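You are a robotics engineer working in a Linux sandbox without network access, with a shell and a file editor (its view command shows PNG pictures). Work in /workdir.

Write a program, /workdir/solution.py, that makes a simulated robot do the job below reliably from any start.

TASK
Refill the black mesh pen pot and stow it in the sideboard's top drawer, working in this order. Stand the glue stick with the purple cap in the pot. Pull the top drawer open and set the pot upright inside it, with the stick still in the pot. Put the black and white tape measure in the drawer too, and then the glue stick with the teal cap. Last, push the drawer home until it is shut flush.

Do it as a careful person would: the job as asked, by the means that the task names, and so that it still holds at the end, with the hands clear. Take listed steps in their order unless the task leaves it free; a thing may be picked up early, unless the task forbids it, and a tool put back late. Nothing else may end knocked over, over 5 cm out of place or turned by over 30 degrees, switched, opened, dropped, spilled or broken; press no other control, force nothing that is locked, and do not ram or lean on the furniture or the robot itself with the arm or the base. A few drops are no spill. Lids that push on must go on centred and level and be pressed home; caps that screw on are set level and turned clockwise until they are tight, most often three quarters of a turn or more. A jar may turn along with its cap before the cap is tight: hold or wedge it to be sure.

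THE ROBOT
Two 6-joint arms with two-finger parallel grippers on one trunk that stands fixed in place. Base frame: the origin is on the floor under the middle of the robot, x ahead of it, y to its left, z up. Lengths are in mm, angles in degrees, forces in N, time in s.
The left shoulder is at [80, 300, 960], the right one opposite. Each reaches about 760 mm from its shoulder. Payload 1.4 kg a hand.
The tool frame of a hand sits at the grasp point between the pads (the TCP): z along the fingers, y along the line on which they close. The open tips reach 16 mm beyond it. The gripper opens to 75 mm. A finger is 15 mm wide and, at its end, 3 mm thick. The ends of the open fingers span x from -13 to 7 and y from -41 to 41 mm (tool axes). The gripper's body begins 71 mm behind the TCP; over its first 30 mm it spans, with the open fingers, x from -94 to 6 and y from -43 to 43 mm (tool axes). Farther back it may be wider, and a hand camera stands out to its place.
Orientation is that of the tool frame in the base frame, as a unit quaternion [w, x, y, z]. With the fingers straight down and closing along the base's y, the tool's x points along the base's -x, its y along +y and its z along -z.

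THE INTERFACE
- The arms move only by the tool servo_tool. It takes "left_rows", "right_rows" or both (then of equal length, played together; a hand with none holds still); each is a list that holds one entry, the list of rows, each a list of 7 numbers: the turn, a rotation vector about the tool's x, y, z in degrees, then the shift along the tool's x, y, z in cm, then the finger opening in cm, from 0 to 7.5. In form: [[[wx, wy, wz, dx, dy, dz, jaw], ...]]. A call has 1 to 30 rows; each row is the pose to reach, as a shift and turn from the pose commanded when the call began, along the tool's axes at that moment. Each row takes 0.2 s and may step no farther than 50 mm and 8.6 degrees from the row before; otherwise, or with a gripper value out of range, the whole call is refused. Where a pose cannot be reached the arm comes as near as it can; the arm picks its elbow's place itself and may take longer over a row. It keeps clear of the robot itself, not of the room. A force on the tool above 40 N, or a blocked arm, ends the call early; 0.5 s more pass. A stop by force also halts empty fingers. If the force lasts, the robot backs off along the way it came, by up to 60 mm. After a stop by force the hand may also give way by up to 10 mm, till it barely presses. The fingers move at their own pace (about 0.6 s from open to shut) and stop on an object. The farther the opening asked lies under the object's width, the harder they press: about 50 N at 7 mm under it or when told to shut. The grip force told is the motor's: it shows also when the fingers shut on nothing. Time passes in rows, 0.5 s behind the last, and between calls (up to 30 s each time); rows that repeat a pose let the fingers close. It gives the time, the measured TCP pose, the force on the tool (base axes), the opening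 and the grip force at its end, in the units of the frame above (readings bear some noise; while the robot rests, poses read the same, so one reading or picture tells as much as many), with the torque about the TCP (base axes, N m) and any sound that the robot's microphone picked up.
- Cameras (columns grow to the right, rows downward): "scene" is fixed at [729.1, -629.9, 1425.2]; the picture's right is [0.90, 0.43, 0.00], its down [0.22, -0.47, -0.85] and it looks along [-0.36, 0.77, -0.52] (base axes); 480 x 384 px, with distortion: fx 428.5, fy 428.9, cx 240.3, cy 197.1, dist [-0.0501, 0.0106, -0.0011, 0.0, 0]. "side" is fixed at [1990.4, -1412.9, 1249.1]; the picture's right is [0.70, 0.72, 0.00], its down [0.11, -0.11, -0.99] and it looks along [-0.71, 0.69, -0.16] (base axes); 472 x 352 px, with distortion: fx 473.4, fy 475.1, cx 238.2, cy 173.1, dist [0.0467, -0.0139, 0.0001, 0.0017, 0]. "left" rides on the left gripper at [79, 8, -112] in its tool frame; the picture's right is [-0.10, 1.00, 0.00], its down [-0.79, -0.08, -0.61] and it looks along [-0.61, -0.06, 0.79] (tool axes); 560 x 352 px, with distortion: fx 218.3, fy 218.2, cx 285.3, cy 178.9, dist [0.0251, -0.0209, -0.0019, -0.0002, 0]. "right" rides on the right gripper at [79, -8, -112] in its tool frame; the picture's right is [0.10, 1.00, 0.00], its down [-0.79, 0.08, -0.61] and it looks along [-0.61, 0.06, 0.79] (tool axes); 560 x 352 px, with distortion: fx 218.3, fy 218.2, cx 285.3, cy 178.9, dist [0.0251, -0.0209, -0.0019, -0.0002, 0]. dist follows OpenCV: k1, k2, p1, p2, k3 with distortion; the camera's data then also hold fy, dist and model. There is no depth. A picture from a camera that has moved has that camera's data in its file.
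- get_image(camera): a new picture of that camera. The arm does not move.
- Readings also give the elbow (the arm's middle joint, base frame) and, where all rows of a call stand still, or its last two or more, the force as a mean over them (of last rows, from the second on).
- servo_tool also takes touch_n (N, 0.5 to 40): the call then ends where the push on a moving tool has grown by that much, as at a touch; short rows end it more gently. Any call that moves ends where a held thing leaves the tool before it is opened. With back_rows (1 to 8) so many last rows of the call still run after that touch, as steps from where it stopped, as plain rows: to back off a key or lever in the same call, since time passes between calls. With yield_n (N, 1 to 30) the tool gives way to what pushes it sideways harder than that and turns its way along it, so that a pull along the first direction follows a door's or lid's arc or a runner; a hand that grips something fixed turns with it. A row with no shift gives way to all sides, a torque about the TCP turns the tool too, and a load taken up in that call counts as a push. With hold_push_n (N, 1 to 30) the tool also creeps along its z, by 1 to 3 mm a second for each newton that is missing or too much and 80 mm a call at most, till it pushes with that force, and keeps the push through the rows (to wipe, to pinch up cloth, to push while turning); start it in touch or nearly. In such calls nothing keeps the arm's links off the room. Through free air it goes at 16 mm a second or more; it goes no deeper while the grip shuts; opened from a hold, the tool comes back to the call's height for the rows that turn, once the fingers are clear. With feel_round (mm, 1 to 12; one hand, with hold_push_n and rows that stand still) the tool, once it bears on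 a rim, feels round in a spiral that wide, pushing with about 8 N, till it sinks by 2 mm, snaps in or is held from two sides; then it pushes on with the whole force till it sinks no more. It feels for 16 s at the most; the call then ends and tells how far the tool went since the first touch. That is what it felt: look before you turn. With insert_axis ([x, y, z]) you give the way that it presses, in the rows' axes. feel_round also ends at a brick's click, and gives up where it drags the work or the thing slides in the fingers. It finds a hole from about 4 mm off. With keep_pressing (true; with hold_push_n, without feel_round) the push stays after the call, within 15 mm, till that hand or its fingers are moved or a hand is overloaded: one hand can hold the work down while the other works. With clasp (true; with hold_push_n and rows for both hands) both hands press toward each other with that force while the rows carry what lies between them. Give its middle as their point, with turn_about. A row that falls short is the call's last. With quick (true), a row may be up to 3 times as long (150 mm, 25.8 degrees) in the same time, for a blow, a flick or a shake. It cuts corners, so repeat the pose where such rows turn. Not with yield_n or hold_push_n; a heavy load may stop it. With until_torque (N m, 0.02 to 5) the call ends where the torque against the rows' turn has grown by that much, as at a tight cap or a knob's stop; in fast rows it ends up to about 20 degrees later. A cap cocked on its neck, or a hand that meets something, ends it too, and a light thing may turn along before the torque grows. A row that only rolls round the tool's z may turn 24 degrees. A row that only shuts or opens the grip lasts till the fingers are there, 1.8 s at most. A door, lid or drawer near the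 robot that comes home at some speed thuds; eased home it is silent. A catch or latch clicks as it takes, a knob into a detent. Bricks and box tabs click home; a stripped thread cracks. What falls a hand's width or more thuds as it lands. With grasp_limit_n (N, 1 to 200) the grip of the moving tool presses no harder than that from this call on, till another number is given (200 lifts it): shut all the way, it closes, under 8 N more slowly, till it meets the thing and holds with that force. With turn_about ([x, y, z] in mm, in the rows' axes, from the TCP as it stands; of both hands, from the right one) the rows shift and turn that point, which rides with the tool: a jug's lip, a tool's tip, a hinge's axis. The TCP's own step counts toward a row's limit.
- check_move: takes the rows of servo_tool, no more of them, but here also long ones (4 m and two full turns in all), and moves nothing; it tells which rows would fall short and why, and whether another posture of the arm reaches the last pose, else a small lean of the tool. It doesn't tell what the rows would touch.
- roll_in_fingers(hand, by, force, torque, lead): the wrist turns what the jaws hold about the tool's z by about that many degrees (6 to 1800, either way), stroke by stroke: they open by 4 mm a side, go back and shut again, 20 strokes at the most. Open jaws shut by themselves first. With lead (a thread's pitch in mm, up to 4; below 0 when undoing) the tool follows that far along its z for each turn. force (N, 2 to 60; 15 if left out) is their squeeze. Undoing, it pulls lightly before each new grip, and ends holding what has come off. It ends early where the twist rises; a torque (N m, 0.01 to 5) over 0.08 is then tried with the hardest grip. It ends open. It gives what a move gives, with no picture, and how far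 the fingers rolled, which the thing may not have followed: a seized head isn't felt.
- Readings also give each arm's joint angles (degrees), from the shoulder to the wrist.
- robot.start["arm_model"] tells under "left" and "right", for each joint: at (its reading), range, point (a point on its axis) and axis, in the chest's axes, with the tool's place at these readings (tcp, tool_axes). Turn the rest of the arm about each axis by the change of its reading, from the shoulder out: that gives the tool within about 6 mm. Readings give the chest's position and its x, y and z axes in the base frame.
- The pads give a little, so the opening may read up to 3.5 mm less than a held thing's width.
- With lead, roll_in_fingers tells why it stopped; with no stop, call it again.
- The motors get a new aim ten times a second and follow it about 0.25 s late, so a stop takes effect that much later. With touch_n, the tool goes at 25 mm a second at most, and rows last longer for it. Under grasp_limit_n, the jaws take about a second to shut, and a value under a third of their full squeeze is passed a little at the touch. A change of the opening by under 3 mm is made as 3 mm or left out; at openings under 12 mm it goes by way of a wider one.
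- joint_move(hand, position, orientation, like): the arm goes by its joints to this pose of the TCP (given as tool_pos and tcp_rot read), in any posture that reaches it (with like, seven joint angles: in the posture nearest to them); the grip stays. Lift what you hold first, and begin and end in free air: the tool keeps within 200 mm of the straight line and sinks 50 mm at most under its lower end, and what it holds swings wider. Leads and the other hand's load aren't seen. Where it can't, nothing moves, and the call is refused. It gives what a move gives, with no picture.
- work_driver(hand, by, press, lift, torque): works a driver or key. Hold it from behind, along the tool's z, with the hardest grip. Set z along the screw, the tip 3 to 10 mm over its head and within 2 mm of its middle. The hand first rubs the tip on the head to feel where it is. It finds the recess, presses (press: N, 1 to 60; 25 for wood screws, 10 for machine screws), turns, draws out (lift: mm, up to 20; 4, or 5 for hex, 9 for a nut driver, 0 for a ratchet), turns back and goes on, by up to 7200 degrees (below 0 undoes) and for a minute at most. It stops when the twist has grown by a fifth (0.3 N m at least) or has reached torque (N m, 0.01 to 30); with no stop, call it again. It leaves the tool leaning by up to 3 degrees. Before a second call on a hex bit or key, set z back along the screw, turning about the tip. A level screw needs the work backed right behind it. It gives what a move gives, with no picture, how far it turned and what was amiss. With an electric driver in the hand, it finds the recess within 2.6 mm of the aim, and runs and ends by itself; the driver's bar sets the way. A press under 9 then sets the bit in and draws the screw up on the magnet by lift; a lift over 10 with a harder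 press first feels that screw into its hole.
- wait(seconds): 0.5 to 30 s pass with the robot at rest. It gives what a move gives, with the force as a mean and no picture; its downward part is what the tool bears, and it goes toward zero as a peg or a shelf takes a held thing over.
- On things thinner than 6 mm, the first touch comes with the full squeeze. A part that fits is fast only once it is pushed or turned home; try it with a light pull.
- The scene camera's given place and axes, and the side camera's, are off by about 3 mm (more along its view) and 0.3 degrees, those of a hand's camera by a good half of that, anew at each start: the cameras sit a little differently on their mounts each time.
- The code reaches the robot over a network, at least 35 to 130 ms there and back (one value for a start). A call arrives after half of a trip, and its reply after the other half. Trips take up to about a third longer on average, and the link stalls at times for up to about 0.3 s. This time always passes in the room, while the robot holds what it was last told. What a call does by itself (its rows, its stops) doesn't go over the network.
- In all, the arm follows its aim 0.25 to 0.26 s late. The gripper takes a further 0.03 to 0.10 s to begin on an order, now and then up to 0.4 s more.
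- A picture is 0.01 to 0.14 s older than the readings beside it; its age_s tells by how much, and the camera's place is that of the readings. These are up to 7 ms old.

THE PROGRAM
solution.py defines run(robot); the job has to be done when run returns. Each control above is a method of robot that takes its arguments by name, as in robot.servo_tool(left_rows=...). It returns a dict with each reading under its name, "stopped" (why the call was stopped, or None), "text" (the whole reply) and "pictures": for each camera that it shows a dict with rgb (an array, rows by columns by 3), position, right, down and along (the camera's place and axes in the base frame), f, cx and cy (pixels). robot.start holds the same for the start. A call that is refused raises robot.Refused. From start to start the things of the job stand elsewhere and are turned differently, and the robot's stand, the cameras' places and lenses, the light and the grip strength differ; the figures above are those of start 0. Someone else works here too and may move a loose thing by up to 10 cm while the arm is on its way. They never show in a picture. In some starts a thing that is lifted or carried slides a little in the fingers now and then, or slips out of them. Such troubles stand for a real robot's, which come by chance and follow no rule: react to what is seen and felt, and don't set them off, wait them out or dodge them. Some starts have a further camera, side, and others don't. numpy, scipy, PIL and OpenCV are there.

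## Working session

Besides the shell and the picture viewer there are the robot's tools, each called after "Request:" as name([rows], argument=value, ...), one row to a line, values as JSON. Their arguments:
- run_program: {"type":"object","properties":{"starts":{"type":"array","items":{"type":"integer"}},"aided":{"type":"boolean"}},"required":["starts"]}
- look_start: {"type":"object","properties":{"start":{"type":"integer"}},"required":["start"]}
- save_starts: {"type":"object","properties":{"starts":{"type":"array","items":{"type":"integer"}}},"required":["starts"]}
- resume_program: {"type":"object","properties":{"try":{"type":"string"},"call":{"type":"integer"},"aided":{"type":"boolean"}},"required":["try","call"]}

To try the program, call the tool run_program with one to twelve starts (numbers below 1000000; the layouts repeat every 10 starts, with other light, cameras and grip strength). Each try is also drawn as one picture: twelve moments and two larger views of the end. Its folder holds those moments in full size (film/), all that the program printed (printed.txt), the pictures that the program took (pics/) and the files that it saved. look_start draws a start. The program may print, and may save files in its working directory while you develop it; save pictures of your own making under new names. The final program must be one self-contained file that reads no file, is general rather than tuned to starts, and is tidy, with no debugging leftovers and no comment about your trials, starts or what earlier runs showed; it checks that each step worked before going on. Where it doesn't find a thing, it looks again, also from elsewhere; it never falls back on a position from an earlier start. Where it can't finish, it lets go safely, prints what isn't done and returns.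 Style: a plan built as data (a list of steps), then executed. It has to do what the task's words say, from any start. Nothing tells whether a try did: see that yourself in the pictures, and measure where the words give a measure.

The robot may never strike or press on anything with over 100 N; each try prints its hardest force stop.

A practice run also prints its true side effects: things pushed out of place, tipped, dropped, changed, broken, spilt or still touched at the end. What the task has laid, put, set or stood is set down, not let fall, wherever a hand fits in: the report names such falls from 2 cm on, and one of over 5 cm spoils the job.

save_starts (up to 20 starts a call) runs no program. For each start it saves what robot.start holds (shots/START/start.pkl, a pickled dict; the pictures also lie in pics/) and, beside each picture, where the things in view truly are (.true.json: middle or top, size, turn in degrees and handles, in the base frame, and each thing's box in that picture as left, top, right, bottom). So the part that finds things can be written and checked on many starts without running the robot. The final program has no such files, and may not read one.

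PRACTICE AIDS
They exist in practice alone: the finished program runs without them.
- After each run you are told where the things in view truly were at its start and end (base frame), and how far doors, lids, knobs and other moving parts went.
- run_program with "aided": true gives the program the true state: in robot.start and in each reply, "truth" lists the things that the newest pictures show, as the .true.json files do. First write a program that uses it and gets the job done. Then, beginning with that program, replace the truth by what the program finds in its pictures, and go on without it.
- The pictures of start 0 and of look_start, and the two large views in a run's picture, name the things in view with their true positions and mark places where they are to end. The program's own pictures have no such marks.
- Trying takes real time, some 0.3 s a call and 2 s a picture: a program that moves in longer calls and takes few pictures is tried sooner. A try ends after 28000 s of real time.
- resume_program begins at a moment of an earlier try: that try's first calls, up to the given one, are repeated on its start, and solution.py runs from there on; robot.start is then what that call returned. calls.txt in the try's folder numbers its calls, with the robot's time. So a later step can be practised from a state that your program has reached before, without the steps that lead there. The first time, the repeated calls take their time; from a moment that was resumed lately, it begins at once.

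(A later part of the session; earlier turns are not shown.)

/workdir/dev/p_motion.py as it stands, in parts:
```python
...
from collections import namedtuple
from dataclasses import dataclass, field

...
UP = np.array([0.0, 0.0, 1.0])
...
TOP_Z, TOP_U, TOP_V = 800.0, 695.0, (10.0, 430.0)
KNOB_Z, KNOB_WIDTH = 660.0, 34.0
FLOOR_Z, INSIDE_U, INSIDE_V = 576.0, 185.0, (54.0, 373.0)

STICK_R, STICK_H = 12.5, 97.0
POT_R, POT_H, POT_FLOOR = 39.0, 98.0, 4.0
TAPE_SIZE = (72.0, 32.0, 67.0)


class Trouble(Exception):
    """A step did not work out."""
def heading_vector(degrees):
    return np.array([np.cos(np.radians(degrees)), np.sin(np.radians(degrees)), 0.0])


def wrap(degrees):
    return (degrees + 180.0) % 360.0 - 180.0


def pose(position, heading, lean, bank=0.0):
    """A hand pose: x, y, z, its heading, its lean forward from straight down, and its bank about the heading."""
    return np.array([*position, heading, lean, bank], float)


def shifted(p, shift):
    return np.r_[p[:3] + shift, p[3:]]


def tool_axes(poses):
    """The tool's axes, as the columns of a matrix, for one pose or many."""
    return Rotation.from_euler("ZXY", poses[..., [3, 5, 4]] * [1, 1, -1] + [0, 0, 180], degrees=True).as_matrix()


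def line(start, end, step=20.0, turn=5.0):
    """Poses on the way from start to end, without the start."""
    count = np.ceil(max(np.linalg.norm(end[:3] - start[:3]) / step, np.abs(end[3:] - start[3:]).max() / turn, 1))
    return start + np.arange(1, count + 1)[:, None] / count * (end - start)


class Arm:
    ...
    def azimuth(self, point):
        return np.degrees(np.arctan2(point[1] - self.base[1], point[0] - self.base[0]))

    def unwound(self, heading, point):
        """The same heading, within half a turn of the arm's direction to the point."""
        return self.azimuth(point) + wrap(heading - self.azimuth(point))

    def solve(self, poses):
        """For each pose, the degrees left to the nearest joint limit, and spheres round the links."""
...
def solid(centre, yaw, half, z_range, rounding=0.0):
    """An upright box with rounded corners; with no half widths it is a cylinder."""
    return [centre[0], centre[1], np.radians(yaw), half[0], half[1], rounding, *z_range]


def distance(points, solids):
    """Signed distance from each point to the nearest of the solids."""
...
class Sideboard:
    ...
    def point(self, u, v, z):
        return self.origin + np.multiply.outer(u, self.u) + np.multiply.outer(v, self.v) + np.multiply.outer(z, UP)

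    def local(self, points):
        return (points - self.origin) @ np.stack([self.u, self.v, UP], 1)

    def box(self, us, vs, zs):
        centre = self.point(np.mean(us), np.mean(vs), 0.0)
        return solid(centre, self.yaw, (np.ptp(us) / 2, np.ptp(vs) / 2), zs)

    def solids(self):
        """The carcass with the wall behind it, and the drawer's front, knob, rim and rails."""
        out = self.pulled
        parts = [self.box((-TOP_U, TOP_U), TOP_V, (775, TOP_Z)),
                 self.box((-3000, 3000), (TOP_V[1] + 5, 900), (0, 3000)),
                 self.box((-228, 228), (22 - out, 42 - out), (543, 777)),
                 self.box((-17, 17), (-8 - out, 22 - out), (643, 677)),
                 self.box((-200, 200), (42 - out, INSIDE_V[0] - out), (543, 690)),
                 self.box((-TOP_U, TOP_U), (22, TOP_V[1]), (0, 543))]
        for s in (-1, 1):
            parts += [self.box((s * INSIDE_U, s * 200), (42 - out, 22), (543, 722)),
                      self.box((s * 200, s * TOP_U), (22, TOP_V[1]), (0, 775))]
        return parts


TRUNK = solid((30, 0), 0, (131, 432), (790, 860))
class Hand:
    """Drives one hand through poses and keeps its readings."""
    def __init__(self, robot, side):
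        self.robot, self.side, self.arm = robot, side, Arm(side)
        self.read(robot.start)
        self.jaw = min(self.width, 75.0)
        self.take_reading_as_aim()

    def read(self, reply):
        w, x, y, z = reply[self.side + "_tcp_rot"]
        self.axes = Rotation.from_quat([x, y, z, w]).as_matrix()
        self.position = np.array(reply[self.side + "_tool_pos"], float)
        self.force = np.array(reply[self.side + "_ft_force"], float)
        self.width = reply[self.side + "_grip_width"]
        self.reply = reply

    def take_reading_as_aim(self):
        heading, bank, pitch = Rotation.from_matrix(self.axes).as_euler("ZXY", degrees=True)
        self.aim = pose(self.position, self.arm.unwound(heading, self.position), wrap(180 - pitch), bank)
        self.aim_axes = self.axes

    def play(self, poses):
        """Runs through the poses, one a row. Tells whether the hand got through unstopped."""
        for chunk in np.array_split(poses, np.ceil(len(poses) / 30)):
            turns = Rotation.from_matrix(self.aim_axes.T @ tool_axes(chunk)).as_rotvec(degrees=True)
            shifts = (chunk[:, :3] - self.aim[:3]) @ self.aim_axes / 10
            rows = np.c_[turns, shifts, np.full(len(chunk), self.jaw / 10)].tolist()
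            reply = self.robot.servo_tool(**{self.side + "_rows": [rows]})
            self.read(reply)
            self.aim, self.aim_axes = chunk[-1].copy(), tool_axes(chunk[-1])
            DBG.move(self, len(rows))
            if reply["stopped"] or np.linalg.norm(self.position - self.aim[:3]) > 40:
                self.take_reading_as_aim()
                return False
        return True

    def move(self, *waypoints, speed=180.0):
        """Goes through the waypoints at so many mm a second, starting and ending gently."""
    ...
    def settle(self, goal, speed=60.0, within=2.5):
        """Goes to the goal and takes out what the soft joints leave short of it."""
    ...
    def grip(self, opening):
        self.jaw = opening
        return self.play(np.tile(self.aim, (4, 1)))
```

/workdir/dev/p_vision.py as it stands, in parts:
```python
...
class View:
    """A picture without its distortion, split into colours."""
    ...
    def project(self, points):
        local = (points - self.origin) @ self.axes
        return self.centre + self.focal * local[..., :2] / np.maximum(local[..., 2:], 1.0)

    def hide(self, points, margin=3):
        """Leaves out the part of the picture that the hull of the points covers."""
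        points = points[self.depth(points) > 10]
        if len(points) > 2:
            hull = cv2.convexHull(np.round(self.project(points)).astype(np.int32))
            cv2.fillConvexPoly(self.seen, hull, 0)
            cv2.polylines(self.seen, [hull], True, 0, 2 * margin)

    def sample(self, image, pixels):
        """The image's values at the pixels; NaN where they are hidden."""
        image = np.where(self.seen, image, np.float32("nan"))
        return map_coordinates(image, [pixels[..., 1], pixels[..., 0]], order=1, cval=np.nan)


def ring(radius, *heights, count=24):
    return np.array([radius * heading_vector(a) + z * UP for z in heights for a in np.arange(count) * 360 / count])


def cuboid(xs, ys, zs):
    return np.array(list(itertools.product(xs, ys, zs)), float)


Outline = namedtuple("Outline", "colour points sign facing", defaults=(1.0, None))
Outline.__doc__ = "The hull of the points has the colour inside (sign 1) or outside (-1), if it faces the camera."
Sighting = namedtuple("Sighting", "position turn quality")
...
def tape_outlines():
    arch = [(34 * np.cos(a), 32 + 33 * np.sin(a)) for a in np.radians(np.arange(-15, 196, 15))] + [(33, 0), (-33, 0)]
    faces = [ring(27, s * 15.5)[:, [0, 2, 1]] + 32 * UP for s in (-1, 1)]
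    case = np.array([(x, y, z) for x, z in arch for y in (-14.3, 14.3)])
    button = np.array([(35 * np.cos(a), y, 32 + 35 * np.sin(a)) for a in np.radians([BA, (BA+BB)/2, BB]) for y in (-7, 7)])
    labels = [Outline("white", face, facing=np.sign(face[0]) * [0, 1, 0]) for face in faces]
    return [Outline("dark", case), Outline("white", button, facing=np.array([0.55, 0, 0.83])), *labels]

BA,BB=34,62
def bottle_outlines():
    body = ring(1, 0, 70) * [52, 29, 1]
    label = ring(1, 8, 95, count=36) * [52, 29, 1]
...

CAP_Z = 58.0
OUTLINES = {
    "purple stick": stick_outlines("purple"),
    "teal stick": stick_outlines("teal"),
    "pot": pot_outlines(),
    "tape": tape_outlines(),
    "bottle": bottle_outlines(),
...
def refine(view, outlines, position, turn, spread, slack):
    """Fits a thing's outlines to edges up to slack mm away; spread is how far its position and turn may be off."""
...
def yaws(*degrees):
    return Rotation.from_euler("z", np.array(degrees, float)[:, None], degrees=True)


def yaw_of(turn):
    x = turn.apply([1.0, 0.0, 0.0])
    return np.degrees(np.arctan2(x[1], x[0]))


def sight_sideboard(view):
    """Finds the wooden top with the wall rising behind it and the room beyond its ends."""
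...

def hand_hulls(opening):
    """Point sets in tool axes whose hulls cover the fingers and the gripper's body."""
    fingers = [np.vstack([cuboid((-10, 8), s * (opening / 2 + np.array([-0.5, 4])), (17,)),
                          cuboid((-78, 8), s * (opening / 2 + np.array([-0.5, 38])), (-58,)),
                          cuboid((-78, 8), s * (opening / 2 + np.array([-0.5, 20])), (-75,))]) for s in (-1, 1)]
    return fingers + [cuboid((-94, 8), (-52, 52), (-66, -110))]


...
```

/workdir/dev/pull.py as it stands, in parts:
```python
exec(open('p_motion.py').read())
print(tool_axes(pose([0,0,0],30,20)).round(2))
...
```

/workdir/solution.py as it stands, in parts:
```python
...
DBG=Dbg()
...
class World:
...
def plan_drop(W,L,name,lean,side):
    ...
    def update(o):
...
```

```bash
cd /workdir/dev; python3 - <<'E'
s=open('p_vision.py').read()
s=s.replace("[BA, (BA+BB)/2, BB]","[34, 48, 62]").replace("\nBA,BB=34,62\n","\n").replace("(-14.3, 14.3)","(-14.9, 14.9)").replace("CAP_Z = 58.0\n","")
s=s[:s.index("def hand_hulls")]
s+='''def sight_panel(view, board, us, vs, zs):
    """How far along v a wooden panel lies from where it is thought to be; None if its edges do not show."""
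    outline = Outline("wood", cuboid(np.linspace(*us, 21), vs, zs))
    fits = [refine(view, [outline], board.point(0.0, v, 0.0), yaws(board.yaw)[0], (5, 30, 1, 0.1, 0.1, 1), 15)
            for v in (-30, -15, 0, 15, 30)]
    best = max(fits, key=lambda s: s.quality)
    return board.local(best.position)[1] if best.quality > 0.3 else None


def sight_clutter(view, board):
    """Points of the drawer's floor that something covers."""
    points = board.point(*cuboid(np.arange(-160, 161, 4), np.arange(85 - board.pulled, -10, 4), (FLOOR_Z,)).T)
    logs = cv2.GaussianBlur(np.log(view.rgb + 6), (0, 0), 1.0)
    change = cv2.morphologyEx(logs, cv2.MORPH_GRADIENT, np.ones((3, 3))).max(-1)
    return points[view.sample(change, view.project(points)) > 0.3]


def stood_up(sighting, pivot):
    """Takes out the tilt that the hand's play gives to a sighting of a standing thing."""
    fix = Rotation.align_vectors([UP], [sighting.turn.apply(UP)])[0]
    return Sighting(pivot + fix.apply(sighting.position - pivot), fix * sighting.turn, sighting.quality)
'''
open('p_vision.py','w').write(s)

s=open('p_motion.py').read()
s=s.replace("STICK_R, STICK_H = 12.5, 97.0","STICK_R, STICK_H, CAP_Z = 12.3, 97.0, 58.0").replace("TAPE_SIZE = (72.0, 32.0, 67.0)\n","")
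s=s.replace("            DBG.move(self, len(rows))\n","").replace("from dataclasses import dataclass, field","from dataclasses import dataclass")
s=s.replace('''            if reply["stopped"] or np.linalg.norm(self.position - self.aim[:3]) > 40:''','''            twist = np.degrees(Rotation.from_matrix(self.aim_axes.T @ self.axes).magnitude())
            if reply["stopped"] or np.linalg.norm(self.position - self.aim[:3]) > 50 or twist > 14:''')
s=s.replace('''        self.take_reading_as_aim()

    def read(''','''        self.take_reading_as_aim()
        self.rest = pose((270, 390 * self.arm.sign, 1040), 20 * self.arm.sign, 20)

    def read(''')
s=s.replace("        self.reply = reply\n","        self.clicked = \"click\" in reply.get(\"heard\", \"\")\n")
s=s.rstrip('\n')+'''

    def hulls(self, with_arm):
        """Point sets whose hulls cover the fingers and the gripper's body, and the rest of the arm if asked."""
        half = self.width / 2
        parts = [np.vstack([cuboid(xs, (s * (half - 0.5), s * (half + thick)), (z,))
                            for xs, thick, z in (((-10, 8), 4, 17), ((-78, 8), 38, -58), ((-78, 8), 20, -75))])
                 for s in (-1, 1)] + [cuboid((-94, 8), (-52, 52), (-66, -110))]
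        if with_arm:
            parts += [cuboid((-90, 0), (-45, 45), (-100, -210)), cuboid((0, 105), (-30, 30), (-95, -140))]
        parts = [self.position + part @ self.axes.T for part in parts]
        if with_arm:
            joints = np.vstack([self.arm.solve(self.aim[None])[1][0], self.arm.base])
            cube = cuboid(*[(-40, 40)] * 3)
            parts += [np.vstack([a + cube, b + cube]) for a, b in zip(joints, joints[1:])]
        return parts
'''
s=s.replace('''def pose(position''','''def ring(radius, *heights, count=24):
    return np.array([radius * heading_vector(a) + z * UP for z in heights for a in np.arange(count) * 360 / count])


def cuboid(xs, ys, zs):
    return np.array(list(itertools.product(xs, ys, zs)), float).reshape(-1, 3)


def pose(position''',1)
open('p_motion.py','w').write(s)
s=open('p_vision.py').read()
a=s.index("def ring("); b=s.index("Outline = namedtuple")
open('p_vision.py','w').write(s[:a]+s[b:])
E
cat > p_job.py <<'E'


# ---------------------------------------------------------------- planning

Kind = namedtuple("Kind", "grip_height opening widths release sure")
STICK = Kind(grip_height=86.0, opening=62.0, widths=(17.0, 28.0), release=10.0, sure=0.5)
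KINDS = {"purple stick": STICK, "teal stick": STICK,
         "pot": Kind(grip_height=89.0, opening=30.0, widths=(1.5, 10.0), release=17.0, sure=0.45),
         "tape": Kind(grip_height=46.0, opening=72.0, widths=(26.0, 38.0), release=16.0, sure=0.6)}


class Grasp(namedtuple("Grasp", "name heading lean side height")):
    """The hand's attitude, and how far to the left of the thing's axis and above its foot the pads sit."""

    def at(self, foot, above=0.0):
        beside = self.side * heading_vector(self.heading + 90)
        return pose(foot + beside + (self.height + above) * UP, self.heading, self.lean)

    def load(self):
        """Spheres round the held thing, in tool axes."""
        if self.name == "pot":
            centres, radius = ring(26, 15, 50, 85, count=8), 15
        elif self.name == "tape":
            centres, radius = cuboid((-19, 0, 19), (0,), (18, 50)), 18
        else:
            centres, radius = cuboid((0,), (0,), (13, 38, 62, 85)), 13
        hand = self._replace(heading=0).at(np.zeros(3))
        return np.c_[(centres - hand[:3]) @ tool_axes(hand), np.full(len(centres), radius)]


def thing_solids(name, sighting):
    """The room that a thing takes up."""
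    tiers = {"pot": [(0, 40, 0, 102)], "tape": [(22, 17, 0, 67)],
             "bottle": [(24, 29, 0, 135), (16, 24, 0, 165), (0, 22, 0, 200), (40, 19, 195, 275)]}
    z = sighting.position[2]
    return [solid(sighting.position, yaw_of(sighting.turn), (half, 0), (z + low, z + high), radius)
            for half, radius, low, high in tiers.get(name, [(0, STICK_R, 0, STICK_H)])]


def margins(arm, poses, opening, solids, load=None):
    """For each pose, the degrees to spare at the joints and the gap between the arm and the solids."""
    flat = poses.reshape(-1, 6)
    spare, links, radii = arm.solve(flat)
    spheres = np.vstack([*arm.spheres(opening), *([] if load is None else [load])])
    centres = flat[:, None, :3] + spheres[:, :3] @ tool_axes(flat).transpose(0, 2, 1)
    gap = np.minimum((distance(centres, solids) - spheres[:, 3]).min(1), (distance(links, solids) - radii).min(1))
    return spare.reshape(poses.shape[:-1]), gap.reshape(poses.shape[:-1])


def merit(arm, ways, opening, solids, load=None):
    """Rates each way, a row of poses. Below zero it is out of reach or runs into something."""
    spare, gap = (values.min(1) for values in margins(arm, np.asarray(ways), opening, solids, load))
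    return 30 + np.minimum(gap, 35) + np.minimum(spare, 12) - 200 * (spare < 3) - 100 * (gap < 2)


def look_pose(target, height, heading, lean, angle=18.0):
    """The pose at this height from which the hand's camera shows the target just ahead of the fingers."""
    camera = tool_axes(pose(np.zeros(3), 0, lean)) @ CAMERA
    back = (height + camera[2] - target[2]) * np.tan(np.radians(lean + angle)) + camera[0]
    return pose(target * [1, 1, 0] - back * heading_vector(heading) + height * UP, heading, lean)


def grasp_look(grasp, foot):
    return look_pose(grasp.at(foot, -35)[:3], foot[2] + 150, grasp.heading, grasp.lean)


def lifted(arm, p):
    """A pose above p that carries a thing clear of the others."""
    return shifted(p, 130 * UP - 30 * heading_vector(arm.azimuth(p)))


CAMERA = np.array([79.0, 0.0, -112.0])


# ---------------------------------------------------------------- the job

class Job:
    def __init__(self, robot):
        self.robot = robot
        self.hands = [Hand(robot, "left"), Hand(robot, "right")]
        self.hand = self.hands[0]
        self.board = None
        self.things = {}
        self.clutter = np.zeros((0, 3))
        self.stick_offset = None
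        self.grasp = None

    # Looking

    def view(self, camera=None):
        camera = camera or self.hand.side
        view = View(self.robot.get_image(camera=camera)["pictures"][camera])
        for hand in self.hands:
            for hull in hand.hulls(with_arm=hand.side != camera):
                view.hide(hull)
        view.on_hand = camera == self.hand.side
        return view

    def spot(self, name, view, radius=None, sure=None):
        """Looks for a thing within the radius of where it was last seen, or all over the top."""
        if radius is None:
            places = self.board.point(*cuboid(np.arange(-TOP_U, TOP_U, 6), np.arange(*TOP_V, 6), (TOP_Z,)).T)
        else:
            steps = np.arange(-radius, radius + 1, 5)
            x, y, z = self.things[name].position
            places = cuboid(x + steps, y + steps, (TOP_Z if z > KNOB_Z else FLOOR_Z,))
        if view.on_hand:
            places = np.vstack([places + z * UP for z in (-12, 0, 12)])
        if name == "tape" and "pot" in self.things:
            places = places[np.linalg.norm(places - self.things["pot"].position, axis=1) > 45]
        front = np.degrees(np.arctan2(-view.axes[1, 2], -view.axes[0, 2]))
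        turns = yaws(*range(0, 360, 15)) if name in ("tape", "bottle") else yaws(front)
        spread = (30, 30, 10, 3, 3, 30) if view.on_hand else (30, 30, 2, 1, 1, 30)
        found = search(view, OUTLINES[name], places, turns, spread, 3.0 if view.on_hand else 2.0)
        if found is None or found.quality < (sure or KINDS[name].sure):
            return False
        self.things[name] = stood_up(found, self.hand.position if view.on_hand else found.position)
        return True

    def spot_stick_in_pot(self, view):
        """Finds the purple cap within the pot's rim."""
        foot = self.things["pot"].position
        steps = np.arange(-32, 33, 4)
        places = cuboid(steps, steps, (POT_FLOOR, POT_FLOOR - 10))
        places = places[np.hypot(places[:, 0], places[:, 1]) < 33]
        cap = search(view, OUTLINES["purple stick"][:1], foot + places, yaws(0), (10, 10, 4, 10, 10, 1), 3.0, 3)
        if cap is None or cap.quality < 0.4:
            return False
        self.stick_offset = (cap.position + cap.turn.apply(90 * UP) - foot) * [1, 1, 0]
        return True

    def on_top(self):
        return [name for name, thing in self.things.items() if name in KINDS and thing.position[2] > KNOB_Z]

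    def viewpoints(self):
        """Views of the whole top: from the scene camera, then from the hands at places along its front."""
        for hand in self.hands:
            self.travel(hand, hand.rest)
        yield self.view("scene")
        for u in (-300, 0, -550, 300):
            target = self.board.point(u, 200.0, TOP_Z)
            self.use_nearest(target)
            poses = [look_pose(target, 1030, self.hand.arm.azimuth(target), lean, 22) for lean in range(0, 41, 5)]
            merits = merit(self.hand.arm, [[p] for p in poses], 75, self.solids()) - np.arange(len(poses))
            if merits.max() > 0:
                self.travel(self.hand, poses[merits.argmax()])
                yield self.view()

    def seek(self, *names):
        missing = list(names)
        for view in self.viewpoints():
            missing = [name for name in missing if not self.spot(name, view)]
            if not missing:
                return
        raise Trouble("cannot find the " + " or the ".join(missing))

    # Moving

    def solids(self, without=None):
        parts = [TRUNK] + (self.board.solids() if self.board else [])
        for name, sighting in self.things.items():
            if name != without:
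                parts += thing_solids(name, sighting)
        return parts

    def use(self, hand):
        if hand is not self.hand:
            self.travel(self.hand, self.hand.rest)
        self.hand = hand

    def use_nearest(self, point):
        self.use(min(self.hands, key=lambda hand: np.linalg.norm(point - hand.arm.base)))

    def travel(self, hand, goal):
        """Takes the hand to the goal by the way with the most room."""
        start, held = hand.aim, self.grasp if hand is self.hand else None
        if np.abs(goal - start).max() < 1:
            return

        def raised(p, height, back):
            lean = p[4] if held else np.clip(p[4], 15, 45)
            return pose([*(p[:3] - back * heading_vector(hand.arm.azimuth(p)))[:2], max(height, p[2])], p[3], lean)

        def rating(route):
            way = np.vstack([line(a, b) for a, b in zip([start] + route, route)])
            spare, gap = margins(hand.arm, way, max(hand.width, hand.jaw), self.solids(held and held.name),
                                 held and held.load())
            from_ends = np.minimum(*(np.linalg.norm(way[:, :3] - p[:3], axis=1) for p in (start, goal)))
            gap = gap + np.maximum(0, 25 - 0.4 * from_ends)
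            return min(gap.min(), 40) + min(spare.min(), 6) - 200 * (spare.min() < 1) - 0.15 * len(way)

        routes = [[goal]]
        for height, back in itertools.product((860, 930, 980, 1030, 1070), (0, 50, 110, -50)):
            first, last = raised(start, height, back), raised(goal, height, back)
            routes += [[first, last, goal], [first, goal], [last, goal]]
        arrived = hand.move(*max(routes, key=rating), speed=120 if held else 180)
        self.check_grip()
        if not arrived:
            raise Trouble(f"the {hand.side} arm was stopped on its way")

    def check_grip(self):
        if self.grasp and self.hand.width < KINDS[self.grasp.name].widths[0]:
            name, self.grasp = self.grasp.name, None
            raise Trouble(f"the {name} slipped out of the fingers")

    # Taking and setting down

    def plan_grasp(self, name, plan_drop):
        """The grasp with the most room, both here and where the thing is to go."""
        arm, kind, thing = self.hand.arm, KINDS[name], self.things[name]
        ahead = arm.azimuth(thing.position)
        if name == "tape":
            headings = [arm.unwound(yaw_of(thing.turn) + turn, thing.position) for turn in (0, 180)]
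        else:
            headings = ahead + np.arange(-100, 101, 10)
        solids, options = self.solids(name), []
        for side, lean in itertools.product((-POT_R, POT_R) if name == "pot" else (0,), range(0, 51, 5)):
            grasps = [Grasp(name, heading, lean, side, kind.grip_height) for heading in headings]
            ways = [[g.at(thing.position), g.at(thing.position, 40), grasp_look(g, thing.position),
                     lifted(arm, g.at(thing.position))] for g in grasps]
            merits = merit(arm, ways, kind.opening, solids) - 0.05 * np.abs(np.array(headings) - ahead)
            if name == "pot" and self.stick_offset is not None:
                merits += [min(np.linalg.norm(self.stick_offset - 0.55 * side * heading_vector(g.heading + 90)), 28)
                           for g in grasps]
            grasp = grasps[merits.argmax()]
            if merits.max() > -50:
                options.append((merits.max() + plan_drop(grasp)[0] - 0.4 * abs(lean - 20), grasp))
        if not options:
            raise Trouble(f"the {name} is out of reach")
        return max(options, key=lambda option: option[0])[1]

    def look_over(self, name):
        """Finds a thing and its neighbours with the hand's camera. Tells whether it stands where it stood."""
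        view, before = self.view(), dict(self.things)
        if not self.spot(name, view, 140):
            self.seek(name)
            return False
        shift = self.things[name].position - before[name].position
        stayed = np.linalg.norm(shift) < 45
        if stayed:
            # The others were placed by the same camera, so they share this offset.
            self.things.update({other: thing._replace(position=thing.position + shift * [1, 1, 0])
                                for other, thing in before.items() if other != name and thing.position[2] > KNOB_Z})
        for other in set(self.on_top()) - {name, self.grasp and self.grasp.name}:
            self.spot(other, view, 140, sure=0.7)
        if name == "pot" and not self.grasp:
            self.spot_stick_in_pot(view)
        return stayed

    def close_in(self, grasp):
        """Brings the open fingers round the thing, steering by the hand's camera."""
        hand, name = self.hand, grasp.name
        self.travel(hand, grasp.at(self.things[name].position, 50))
        for above, within in ((38, 6.0), (0, 4.0)):
            for _ in range(3):
                aimed = self.things[name].position
                if not hand.settle(grasp.at(aimed, above)) or not self.spot(name, self.view(), 20, sure=0.4):
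                    return False
                off = grasp.at(self.things[name].position, above)[:3] - hand.position
                if np.linalg.norm(off * [1, 1, 0.6]) < within:
                    break
            if np.linalg.norm(off) > 12:
                return False
        return True

    def pick(self, name, plan_drop):
        kind = KINDS[name]
        for _ in range(6):
            self.use_nearest(self.things[name].position)
            hand = self.hand
            grasp = self.plan_grasp(name, plan_drop)
            hand.jaw = kind.opening
            self.travel(hand, grasp_look(grasp, self.things[name].position))
            if not self.look_over(name):
                continue
            grasp = self.plan_grasp(name, plan_drop)
            if self.close_in(grasp):
                hand.grip(0)
                if kind.widths[0] < hand.width < kind.widths[1]:
                    break
                hand.grip(kind.opening)
            hand.move(shifted(hand.aim, 70 * UP), speed=60)
        else:
            raise Trouble(f"cannot get hold of the {name}")
        self.grasp = grasp._replace(height=hand.position[2] - TOP_Z)
        for goal, speed in ((shifted(hand.aim, 30 * UP), 50), (lifted(hand.arm, hand.aim), 100)):
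            hand.move(goal, speed=speed)
            self.check_grip()

    def set_down(self, foot):
        """Lowers the held thing until it bears, lets go and lifts the fingers clear."""
        hand, grasp = self.hand, self.grasp
        while hand.aim[2] > grasp.at(foot, 26)[2]:
            lag = hand.position[2] - hand.aim[2]
            hand.move(shifted(hand.aim, -min(hand.aim[2] - grasp.at(foot, 20)[2], 45) * UP), speed=60)
            self.check_grip()
            if hand.position[2] - hand.aim[2] > max(lag, 0) + 14:
                hand.move(shifted(hand.aim, 70 * UP), speed=60)
                raise Trouble(f"the {grasp.name} met something on the way down")
        heights = [hand.position[2]]
        while len(heights) < 4 or heights[-4] - heights[-1] > 3.5:
            if heights[-1] < grasp.at(foot, -35)[2]:
                raise Trouble(f"found nothing under the {grasp.name}")
            hand.move(shifted(hand.aim, -4 * UP), speed=40)
            self.check_grip()
            heights.append(hand.position[2])
        hand.move(shifted(hand.aim, 6 * UP), speed=40)
        hand.grip(hand.width + KINDS[grasp.name].release)
        self.things[grasp.name] = Sighting(foot, yaws(grasp.heading)[0], 1.0)
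        self.grasp = None
        hand.move(shifted(hand.aim, 65 * UP), speed=60)

    # The stick into the pot

    def plan_insertion(self, grasp):
        arm, foot = self.hand.arm, self.things["pot"].position + POT_FLOOR * UP
        turns = np.arange(-90, 91, 10)
        grasps = [grasp._replace(heading=arm.azimuth(foot) + turn) for turn in turns]
        ways = [[g.at(foot), g.at(foot, 120), self.pot_look(g)] for g in grasps]
        solids = [part for name, thing in self.things.items() if name not in ("pot", grasp.name)
                  for part in thing_solids(name, thing)] + self.board.solids()
        merits = merit(arm, ways, 34, solids) - 0.05 * np.abs(turns)
        return merits.max(), grasps[merits.argmax()]

    def pot_look(self, grasp):
        foot = self.things["pot"].position
        return look_pose(foot + 50 * UP, grasp.at(foot, 130)[2], grasp.heading, grasp.lean, 13)

    def fill_pot(self, name):
        if not self.grasp:
            self.pick(name, self.plan_insertion)
        hand = self.hand
        for _ in range(5):
            self.grasp = self.plan_insertion(self.grasp)[1]
            self.travel(hand, self.pot_look(self.grasp))
            if not self.look_over("pot"):
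                continue
            hand.settle(shifted(self.grasp.at(self.things["pot"].position, 122),
                                -35 * heading_vector(self.grasp.heading)), speed=90)
            self.check_grip()
            if self.spot("pot", self.view(), 20, sure=0.35):
                break
        else:
            raise Trouble("cannot get over the pot")
        foot = self.things["pot"].position
        hand.settle(self.grasp.at(foot, 118))
        grasp = self.grasp
        self.set_down(np.r_[foot[:2], TOP_Z + POT_FLOOR])
        del self.things[name]
        self.travel(hand, grasp_look(grasp, foot))

    def pot_filled(self, name):
        view = self.view()
        return self.spot("pot", view, 140) and self.spot_stick_in_pot(view)

    # The drawer

    def use_drawer_hand(self):
        """Takes the arm that points most nearly along the drawer's travel."""
        knob = self.board.point(0.0, 0.0, KNOB_Z)
        self.use(min(self.hands, key=lambda hand: abs(wrap(hand.arm.azimuth(knob) - self.board.yaw - 90))))

    def spot_knob(self, knob, outlines, reach, sure):
        """Looks for the knob within reach (u, v, z) of the place given."""
        board = self.board
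        steps = cuboid(*(np.arange(-r, r + 1, step) for r, step in zip(reach, (6, 20, 6))))
        turns = Rotation.from_euler("ZY", [(board.yaw, roll) for roll in (-3, 0, 3)], degrees=True)
        found = search(self.view(), OUTLINES[outlines], knob + board.point(*steps.T) - board.origin, turns,
                       (30, 30, 30, 4, 4, 4), 4.0, 4)
        return found.position if found and found.quality > sure else None

    def face_front(self, back):
        board = self.board
        self.travel(self.hand, pose(board.point(0.0, -back, KNOB_Z + 100), board.yaw + 90, 45))

    def attitudes(self):
        arm, ahead = self.hand.arm, self.board.yaw + 90
        return [np.array([ahead - arm.sign * turn, lean, bank]) for turn, lean, bank in
                itertools.product((-5, 0, 5, 10), (57, 62, 67, 72), range(-45, 46, 9))]

    def pull_length(self, start):
        """How far the arm can draw the knob back from this pose."""
        lengths = np.arange(0, 286, 5)
        spare, gap = margins(self.hand.arm, np.array([shifted(start, -d * self.board.v) for d in lengths]), 40, [TRUNK])
        return lengths[max(np.argmin(np.r_[(spare > 3) & (gap > 10), False]) - 1, 0)]

    def open_drawer(self):
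        self.use_drawer_hand()
        hand, board = self.hand, self.board
        hand.jaw = 62.0
        knob = board.point(0.0, -board.pulled, KNOB_Z)
        if board.pulled < 20:
            for back in (220, 260):
                self.face_front(back)
                knob = self.spot_knob(board.point(0.0, 0.0, KNOB_Z), "knobs", (300, 0, 54), 0.55)
                if knob is not None:
                    break
            else:
                raise Trouble("cannot find the drawer's knob")
            board.origin = board.point(board.local(knob)[0], 0.0, 0.0)
            knob = board.point(0.0, 0.0, knob[2])
        poses = np.array([np.r_[board.point(0.0, -4.0, KNOB_Z), attitude] for attitude in self.attitudes()])
        spare, gap = margins(hand.arm, poses, 62, board.box_without_knob())
        merits = (np.minimum([self.pull_length(p) for p in poses], 270) + 4 * np.minimum(gap, 4)
                  + np.minimum(spare, 10) - 0.2 * np.abs(poses[:, 5]))
        attitude = poses[merits.argmax(), 3:]
        self.travel(hand, np.r_[knob - 85 * board.v, attitude])
        for short in (85, 38, 4):
            for _ in range(3):
                hand.settle(np.r_[knob - short * board.v, attitude])
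                knob = self.spot_knob(knob, "knob", (42, 20, 42) if short > 50 else (18, 0, 18), 0.4)
                if knob is None:
                    hand.move(shifted(hand.aim, (short - 85) * board.v), speed=60)
                    raise Trouble("lost sight of the drawer's knob")
                if np.linalg.norm(knob - short * board.v - hand.position) < 4 + short / 4:
                    break
        hand.grip(0)
        if abs(hand.width - KNOB_WIDTH) < 5:
            start = hand.position
            hand.move(shifted(hand.aim, -min(self.pull_length(hand.aim), 285 - board.pulled) * board.v), speed=80)
            hand.move(shifted(hand.aim, 0.6 * ((hand.position - hand.aim[:3]) @ board.v) * board.v), speed=40)
            board.pulled += (start - hand.position) @ board.v
        held = abs(hand.width - KNOB_WIDTH) < 5
        hand.grip(70)
        away = np.cross(hand.axes[:, 1], board.v)
        away *= np.sign(away[2]) / np.linalg.norm(away)
        hand.move(shifted(hand.aim, 50 * away - 14 * board.v), speed=60)
        self.travel(hand, hand.rest)
        if not held:
            raise Trouble("the fingers did not hold the drawer's knob")

    def look_into_drawer(self):
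        board = self.board
        middle = board.point(0.0, (INSIDE_V[0] - board.pulled) / 2, FLOOR_Z)
        self.use_nearest(self.things[(self.on_top() or ["pot"])[0]].position)
        self.travel(self.hand, look_pose(middle, 900, self.hand.arm.azimuth(middle), 5, 16))
        return self.view()

    def drawer_open(self):
        """Measures the opening as the arm that is to fill the drawer sees it."""
        view, board = self.look_into_drawer(), self.board
        top = sight_panel(view, board, (-300, 300), (TOP_V[0], 200), (TOP_Z - 22, TOP_Z))
        front = sight_panel(view, board, (-228, 228), np.array([22, 42]) - board.pulled, (690, 777))
        if top is None or front is None:
            return False
        board.origin, board.pulled = board.point(0.0, top, 0.0), board.pulled + top - front
        self.clutter = sight_clutter(view, board)
        return board.pulled > 180

    def plan_place(self, grasp, wish):
        """The clear place on the drawer's floor nearest to the wish, and the heading for it."""
        arm, board = self.hand.arm, self.board
        places = cuboid(range(-130, 131, 20), np.arange(100, min(board.pulled - 20, 230), 15), (FLOOR_Z,))
        feet = board.point(*(places - [0, board.pulled, 0]).T)
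        room = np.linalg.norm(feet[:, None] - self.clutter, axis=2).min(1, initial=70)
        liking = 0.5 * room - 0.08 * np.linalg.norm(places[:, :2] - wish, axis=1)
        options = [(k, grasp._replace(heading=arm.azimuth(feet[k]) + turn), liking[k] - 0.03 * abs(turn))
                   for k in np.argsort(-liking)[:50] for turn in (-30, -15, 0, 15, 30)]
        ways = [[g.at(feet[k], above) for above in (0, 50, 100, 170, 260)] for k, g, _ in options]
        opening = sum(KINDS[grasp.name].widths) / 2 + KINDS[grasp.name].release
        merits = merit(arm, ways, opening, self.solids(grasp.name), grasp.load()) + [o[2] for o in options]
        k, grasp, _ = options[merits.argmax()]
        return merits.max(), grasp, feet[k]

    def stow(self, name, wish):
        if not self.grasp:
            self.pick(name, lambda grasp: self.plan_place(grasp, wish))
        rating, self.grasp, foot = self.plan_place(self.grasp, wish)
        if rating < 0:
            raise Trouble(f"no room for the {name} in the drawer")
        hand, over = self.hand, self.grasp.at(foot, 260)
        self.travel(hand, over)
        hand.move(self.grasp.at(foot, 110), speed=90)
        hand.settle(self.grasp.at(foot, 65))
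        self.check_grip()
        self.set_down(foot)
        hand.move(over, speed=120)

    def stowed(self, name, wish):
        view, foot = self.look_into_drawer(), self.things[name]
        found = self.spot(name, view, 50, sure=0.33) and (name != "pot" or self.spot_stick_in_pot(view))
        self.things[name] = foot
        return found

    def shut_drawer(self):
        """Pushes on the drawer's front with the shut fingertips, and eases it home."""
        self.use_drawer_hand()
        hand, board = self.hand, self.board
        lead = 4.0
        starts = np.array([np.r_[board.point(u, lead - board.pulled - 45, z), attitude] for attitude in self.attitudes()
                           for u, z in ((0, 715), (60, 680), (-60, 680), (110, 700), (-110, 700))])
        ways = np.array([[shifted(p, d * board.v) for d in np.linspace(0, board.pulled + 75, 6)] for p in starts])
        shut = Sideboard(board.origin, board.yaw)
        ends = np.array([shifted(p, (board.pulled + 45) * board.v) for p in starts])
        merits = (merit(hand.arm, ways, 0, [TRUNK]) + 3 * np.minimum(margins(hand.arm, ends, 0, shut.solids())[1], 5)
                  - 0.2 * np.abs(starts[:, 5]) - 0.03 * np.abs(board.local(starts[:, :3])[:, 0]))
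        start = starts[merits.argmax()]
        hand.jaw = 0.0
        self.travel(hand, start)
        hand.move(shifted(start, min(70, board.pulled) * board.v), speed=35)
        hand.move(shifted(start, max(board.pulled + 10, 0) * board.v), speed=60)
        self.home = False
        for _ in range(30):
            done = hand.move(shifted(hand.aim, 4 * board.v), speed=20)
            self.home |= hand.clicked
            if not done or hand.force @ board.v < -26:
                break
        board.pulled = 0.0
        hand.move(shifted(hand.aim, -90 * board.v), speed=60)

    def drawer_shut(self):
        self.hand.jaw = 62.0
        self.face_front(220)
        return self.home

    # Start and end

    def clear_hands(self):
        for hand in self.hands:
            self.travel(hand, hand.rest)

    def find_sideboard(self):
        for hand in self.hands:
            hand.move(shifted(hand.aim, max(0, 1000 - hand.aim[2]) * UP), hand.rest)
        found = sight_sideboard(self.view("scene"))
        self.board = Sideboard(found.position * [1, 1, 0], yaw_of(found.turn))

    def find_things(self):
        self.spot("bottle", self.view("scene"), sure=0.3)
        self.seek("pot", "purple stick", "teal stick", "tape")


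Step = namedtuple("Step", "words action check arguments", defaults=(None, ()))

PLAN = [
    Step("find the sideboard", Job.find_sideboard),
    Step("find the things on it", Job.find_things),
    Step("stand the purple glue stick in the pot", Job.fill_pot, Job.pot_filled, ("purple stick",)),
    Step("pull the top drawer open", Job.open_drawer, Job.drawer_open),
    Step("set the pot in the drawer", Job.stow, Job.stowed, ("pot", (70, 135))),
    Step("put the tape measure in the drawer", Job.stow, Job.stowed, ("tape", (-40, 185))),
    Step("put the teal glue stick in the drawer", Job.stow, Job.stowed, ("teal stick", (-55, 115))),
    Step("push the drawer shut", Job.shut_drawer, Job.drawer_shut),
    Step("take the hands clear", Job.clear_hands),
]


def run(robot):
    job = Job(robot)
    for step in PLAN:
        step.action(job, *step.arguments)
        if step.check and not step.check(job, *step.arguments):
            print("check failed:", step.words)
E
python3 - <<'E'
s=open('/workdir/dev/p_motion.py').read()
s=s.replace('''    def solids(self):
        """The carcass with the wall behind it, and the drawer's front, knob, rim and rails."""''','''    def solids(self, knob=True):
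        """The carcass with the wall behind it, and the drawer's front, rim, rails and knob."""''')
s=s.replace('''                 self.box((-17, 17), (-8 - out, 22 - out), (643, 677)),
''','')
s=s.replace('''(0, 775))]
        return parts''','''(0, 775))]
        return parts + ([self.box((-17, 17), (-9 - out, 22 - out), (KNOB_Z - 17, KNOB_Z + 17))] if knob else [])''')
open('/workdir/dev/p_motion.py','w').write(s)
s=open('/workdir/dev/p_job.py').read()
open('/workdir/dev/p_job.py','w').write(s.replace("board.box_without_knob()","board.solids(knob=False)"))
E
cat > log.py <<'E'


# ==== practice logging ====
import pickle, traceback, functools
LOG = open('log.txt', 'w'); STATE = dict(depth=0, n=0, calls=0)
def fmt(x):
    if isinstance(x, Sighting): return 'S(%s yaw%.0f tilt%.0f q%.2f)' % (fmt(x.position), yaw_of(x.turn), np.degrees(np.arccos(min(1, x.turn.apply(UP)[2]))), x.quality)
    if isinstance(x, np.ndarray): return '[' + ' '.join('%.1f' % v for v in x.ravel()[:6]) + ']'
    if isinstance(x, (float, np.floating)): return '%.1f' % x
    if isinstance(x, (tuple, list)): return '(' + ','.join(fmt(v) for v in x[:6]) + ')'
    if isinstance(x, Hand): return x.side
    if isinstance(x, (str, int, bool, np.bool_, np.integer)) or x is None: return str(x)
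    return '.'
def log(t): LOG.write(' ' * STATE['depth'] + t + '\n'); LOG.flush()
def traced(cls, name, enter=True, extra=None):
    f = getattr(cls, name)
    @functools.wraps(f)
    def g(self, *a, **k):
        if enter: log('> %s %s' % (name, fmt(a)))
        STATE['depth'] += 1
        try: r = f(self, *a, **k)
        except Trouble as e:
            if not getattr(e, 'told', 0): log('!! TROUBLE %s' % e); e.told = 1
            raise
        finally: STATE['depth'] -= 1
        if r is not None or not enter or extra: log('< %s %s %s %s' % (name, '' if enter else fmt(a), fmt(r), extra(self, *a) if extra else ''))
        return r
    setattr(cls, name, g)
for n in 'seek look_over close_in pick set_down travel'.split(): traced(Job, n)
for n in 'plan_grasp spot_knob'.split(): traced(Job, n, False)
traced(Job, 'spot', False, lambda s, n, *a: fmt(s.things.get(n)) + ' raw ' + fmt(STATE.get('raw')))
traced(Job, 'spot_stick_in_pot', False, lambda s, *a: fmt(s.stick_offset) + ' raw ' + fmt(STATE.get('raw')))
_search = search
def search(*a, **k): STATE['raw'] = r = _search(*a, **k); return r
_panel = sight_panel
def sight_panel(*a): r = _panel(*a); log('panel %s' % fmt(r)); return r
def stepped(f):
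    def g(job, *a):
        log('=== %s %s' % (f.__name__, fmt(a))); r = f(job, *a)
        log('=== %s -> %s board %s' % (f.__name__, r, job.board and fmt((job.board.origin, job.board.yaw, job.board.pulled)))); return r
    return g
PLAN = [s._replace(action=stepped(s.action), check=s.check and stepped(s.check)) for s in PLAN]
_play = Hand.play
def play(self, poses):
    r = _play(self, poses); o = STATE['reply']
    log('%s #%d t%.0f aim %s err %s F %s w%.1f %s %s%s' % (self.side[0], STATE['calls'], o['clock'], fmt(poses[-1]), fmt(self.position - poses[-1][:3]), fmt(self.force), self.width, o.get('heard', ''), o['stopped'] or '', '' if r else ' RESYNC'))
    return r
Hand.play = play
_init = Job.__init__
def init(self, robot): _init(self, robot); STATE['job'] = self
Job.__init__ = init
class Proxy:
    def __init__(s, r): s.r = r; s.start = r.start; s.Refused = r.Refused
    def servo_tool(s, **k): STATE['calls'] += 1; STATE['reply'] = o = s.r.servo_tool(**k); return o
    def get_image(s, camera):
        STATE['calls'] += 1; STATE['n'] += 1; o = dict(s.r.get_image(camera=camera)); j = STATE['job']
        o['arms'] = {h.side: dict(p=h.position, R=h.axes, width=h.width, aim=h.aim) for h in j.hands}
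        o['board'] = j.board and (j.board.origin, j.board.yaw, j.board.pulled); o['things'] = {k: (t.position, t.turn.as_quat()) for k, t in j.things.items()}
        pickle.dump(o, open('snap_%03d_%s_x.pkl' % (STATE['n'], camera), 'wb')); log('snap %d %s' % (STATE['n'], camera))
        for t in o.get('truth', []):
            if t['name'] in ('glue stick', 'pen pot', 'tape measure'): log('   T %s %s tilt %s z %s' % (t['name'], t['centre'], t.get('tilt'), t.get('foot_top_z')))
        return o
_run = run
def run(robot):
    try: _run(Proxy(robot))
    except Exception: log(traceback.format_exc()); print(traceback.format_exc()[-600:])
E
cat > /workdir/build.sh <<'E'
#!/bin/sh
cd /workdir/dev; cat p_motion.py p_vision.py p_job.py > ../solution.py; [ "$1" = final ] || cat log.py >> ../solution.py
python3 -m py_compile ../solution.py && wc -l ../solution.py; rm -rf ../__pycache__
E
chmod +x /workdir/build.sh; /workdir/build.sh
```

```text
1143 ../solution.py
```

Request:
run_program(starts=[0])

```text
start 0: the program ran to its end; ended at 43 s after 22 calls; force stops 0; side effects: glue stick is still touched; picture: runs/007_start0/film.png
truly, at the start (base frame, mm): glue stick middle [565.0, 477.0, 848.0], turned -44.0 degrees; pen pot middle [601.0, 255.0, 849.0], turned 120.0 degrees; top craft sideboard drawer middle [675.0, 180.0, 630.0], slid to 0.0 (shut 0.0, open 308.0); tape measure middle [322.0, 447.0, 833.0], turned -5.0 degrees; glue stick middle [466.0, 487.0, 848.0], turned 131.0 degrees; sponge middle [445.0, 332.0, 816.0]; spray bottle middle [629.0, 516.0, 935.0], turned -45.0 degrees; hot glue stick middle [706.0, 185.0, 818.0], slid to 0.0 (shut 0.0, open 29.0); plywood gift tag middle [714.0, 389.0, 801.0], turned -49.0 degrees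; spray bottle trigger middle [603.0, 542.0, 1025.0], turned to -0.0 degrees (shut 0.0, open 20.0); glue gun switch middle [729.0, 159.0, 838.0], slid to 0.0 (shut 0.0, open 10.0); cordless glue gun middle [733.0, 101.0, 818.0], turned -45.0 degrees; glue gun trigger middle [722.0, 114.0, 818.0], slid to -0.0 (shut 0.0, open 10.0); silicone glue mat middle [728.0, 106.0, 801.0], turned -135.0 degrees; plywood gift tag middle [806.0, 297.0, 801.0], turned -135.0 degrees
truly, at the end (base frame, mm): glue stick middle [482.0, 276.0, 976.0], turned -87.0 degrees; pen pot middle [601.0, 255.0, 849.0], turned 120.0 degrees; top craft sideboard drawer middle [675.0, 180.0, 630.0], slid to 0.0 (shut 0.0, open 308.0); tape measure middle [322.0, 447.0, 833.0], turned -5.0 degrees; glue stick middle [466.0, 487.0, 848.0], turned 131.0 degrees; sponge middle [445.0, 332.0, 816.0]; spray bottle trigger middle [603.0, 542.0, 1025.0], turned to -0.0 degrees (shut 0.0, open 20.0); spray bottle middle [629.0, 516.0, 935.0], turned -45.0 degrees; hot glue stick middle [706.0, 185.0, 818.0], slid to 0.0 (shut 0.0, open 29.0); glue gun switch middle [729.0, 159.0, 838.0], slid to 0.0 (shut 0.0, open 10.0); plywood gift tag middle [714.0, 389.0, 801.0], turned -49.0 degrees; cordless glue gun middle [733.0, 101.0, 818.0], turned -45.0 degrees; glue gun trigger middle [722.0, 114.0, 818.0], slid to -0.0 (shut 0.0, open 10.0); silicone glue mat middle [728.0, 106.0, 801.0], turned -135.0 degrees; plywood gift tag middle [806.0, 297.0, 801.0], turned -135.0 degrees
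truly, parts that move: top craft sideboard drawer slides from 0 (shut) to 308 (open) mm: 0 at the start, 0 to 0 on the way, 0 at the end; hot glue stick slides from 0 (shut) to 29 (open) mm: 0 at the start, 0 to 0 on the way, 0 at the end; spray bottle trigger turns from 0 (shut) to 20 (open) degrees: -0 at the start, -0 to -0 on the way, -0 at the end; glue gun switch slides from 0 (shut) to 10 (open) mm: 0 at the start, 0 to 0 on the way, 0 at the end; glue gun trigger slides from 0 (shut) to 10 (open) mm: -0 at the start, -0 to -0 on the way, -0 at the end
, outlines, positions[place[k]], turns[turn[k]], spread, 3 * slack))
                     ~~~~~~^^^^^^^^^^^^^^^^^^^^^^^^^^^^^^^^^^^^^^^^^^^^^^^^^^^^^^^^^^^^^^^^^^^^^^^^
  File "solution.py", line 443, in refine
    found = [edges(view, outline, place, rotation, reach) for outline in shown]
             ~~~~~^^^^^^^^^^^^^^^^^^^^^^^^^^^^^^^^^^^^^^^
  File "solution.py", line 402, in edges
    order = cv2.convexHull(pixels.astype(np.float32), returnPoints=False)[:, 0]
            ~~~~~~~~~~~~~~~~~~~~~~~~~~~~~~~~~~~~~~~~~~~~~~~~~~~~~~~~~~~~~^^^^^^
TypeError: 'NoneType' object is not subscriptable
```

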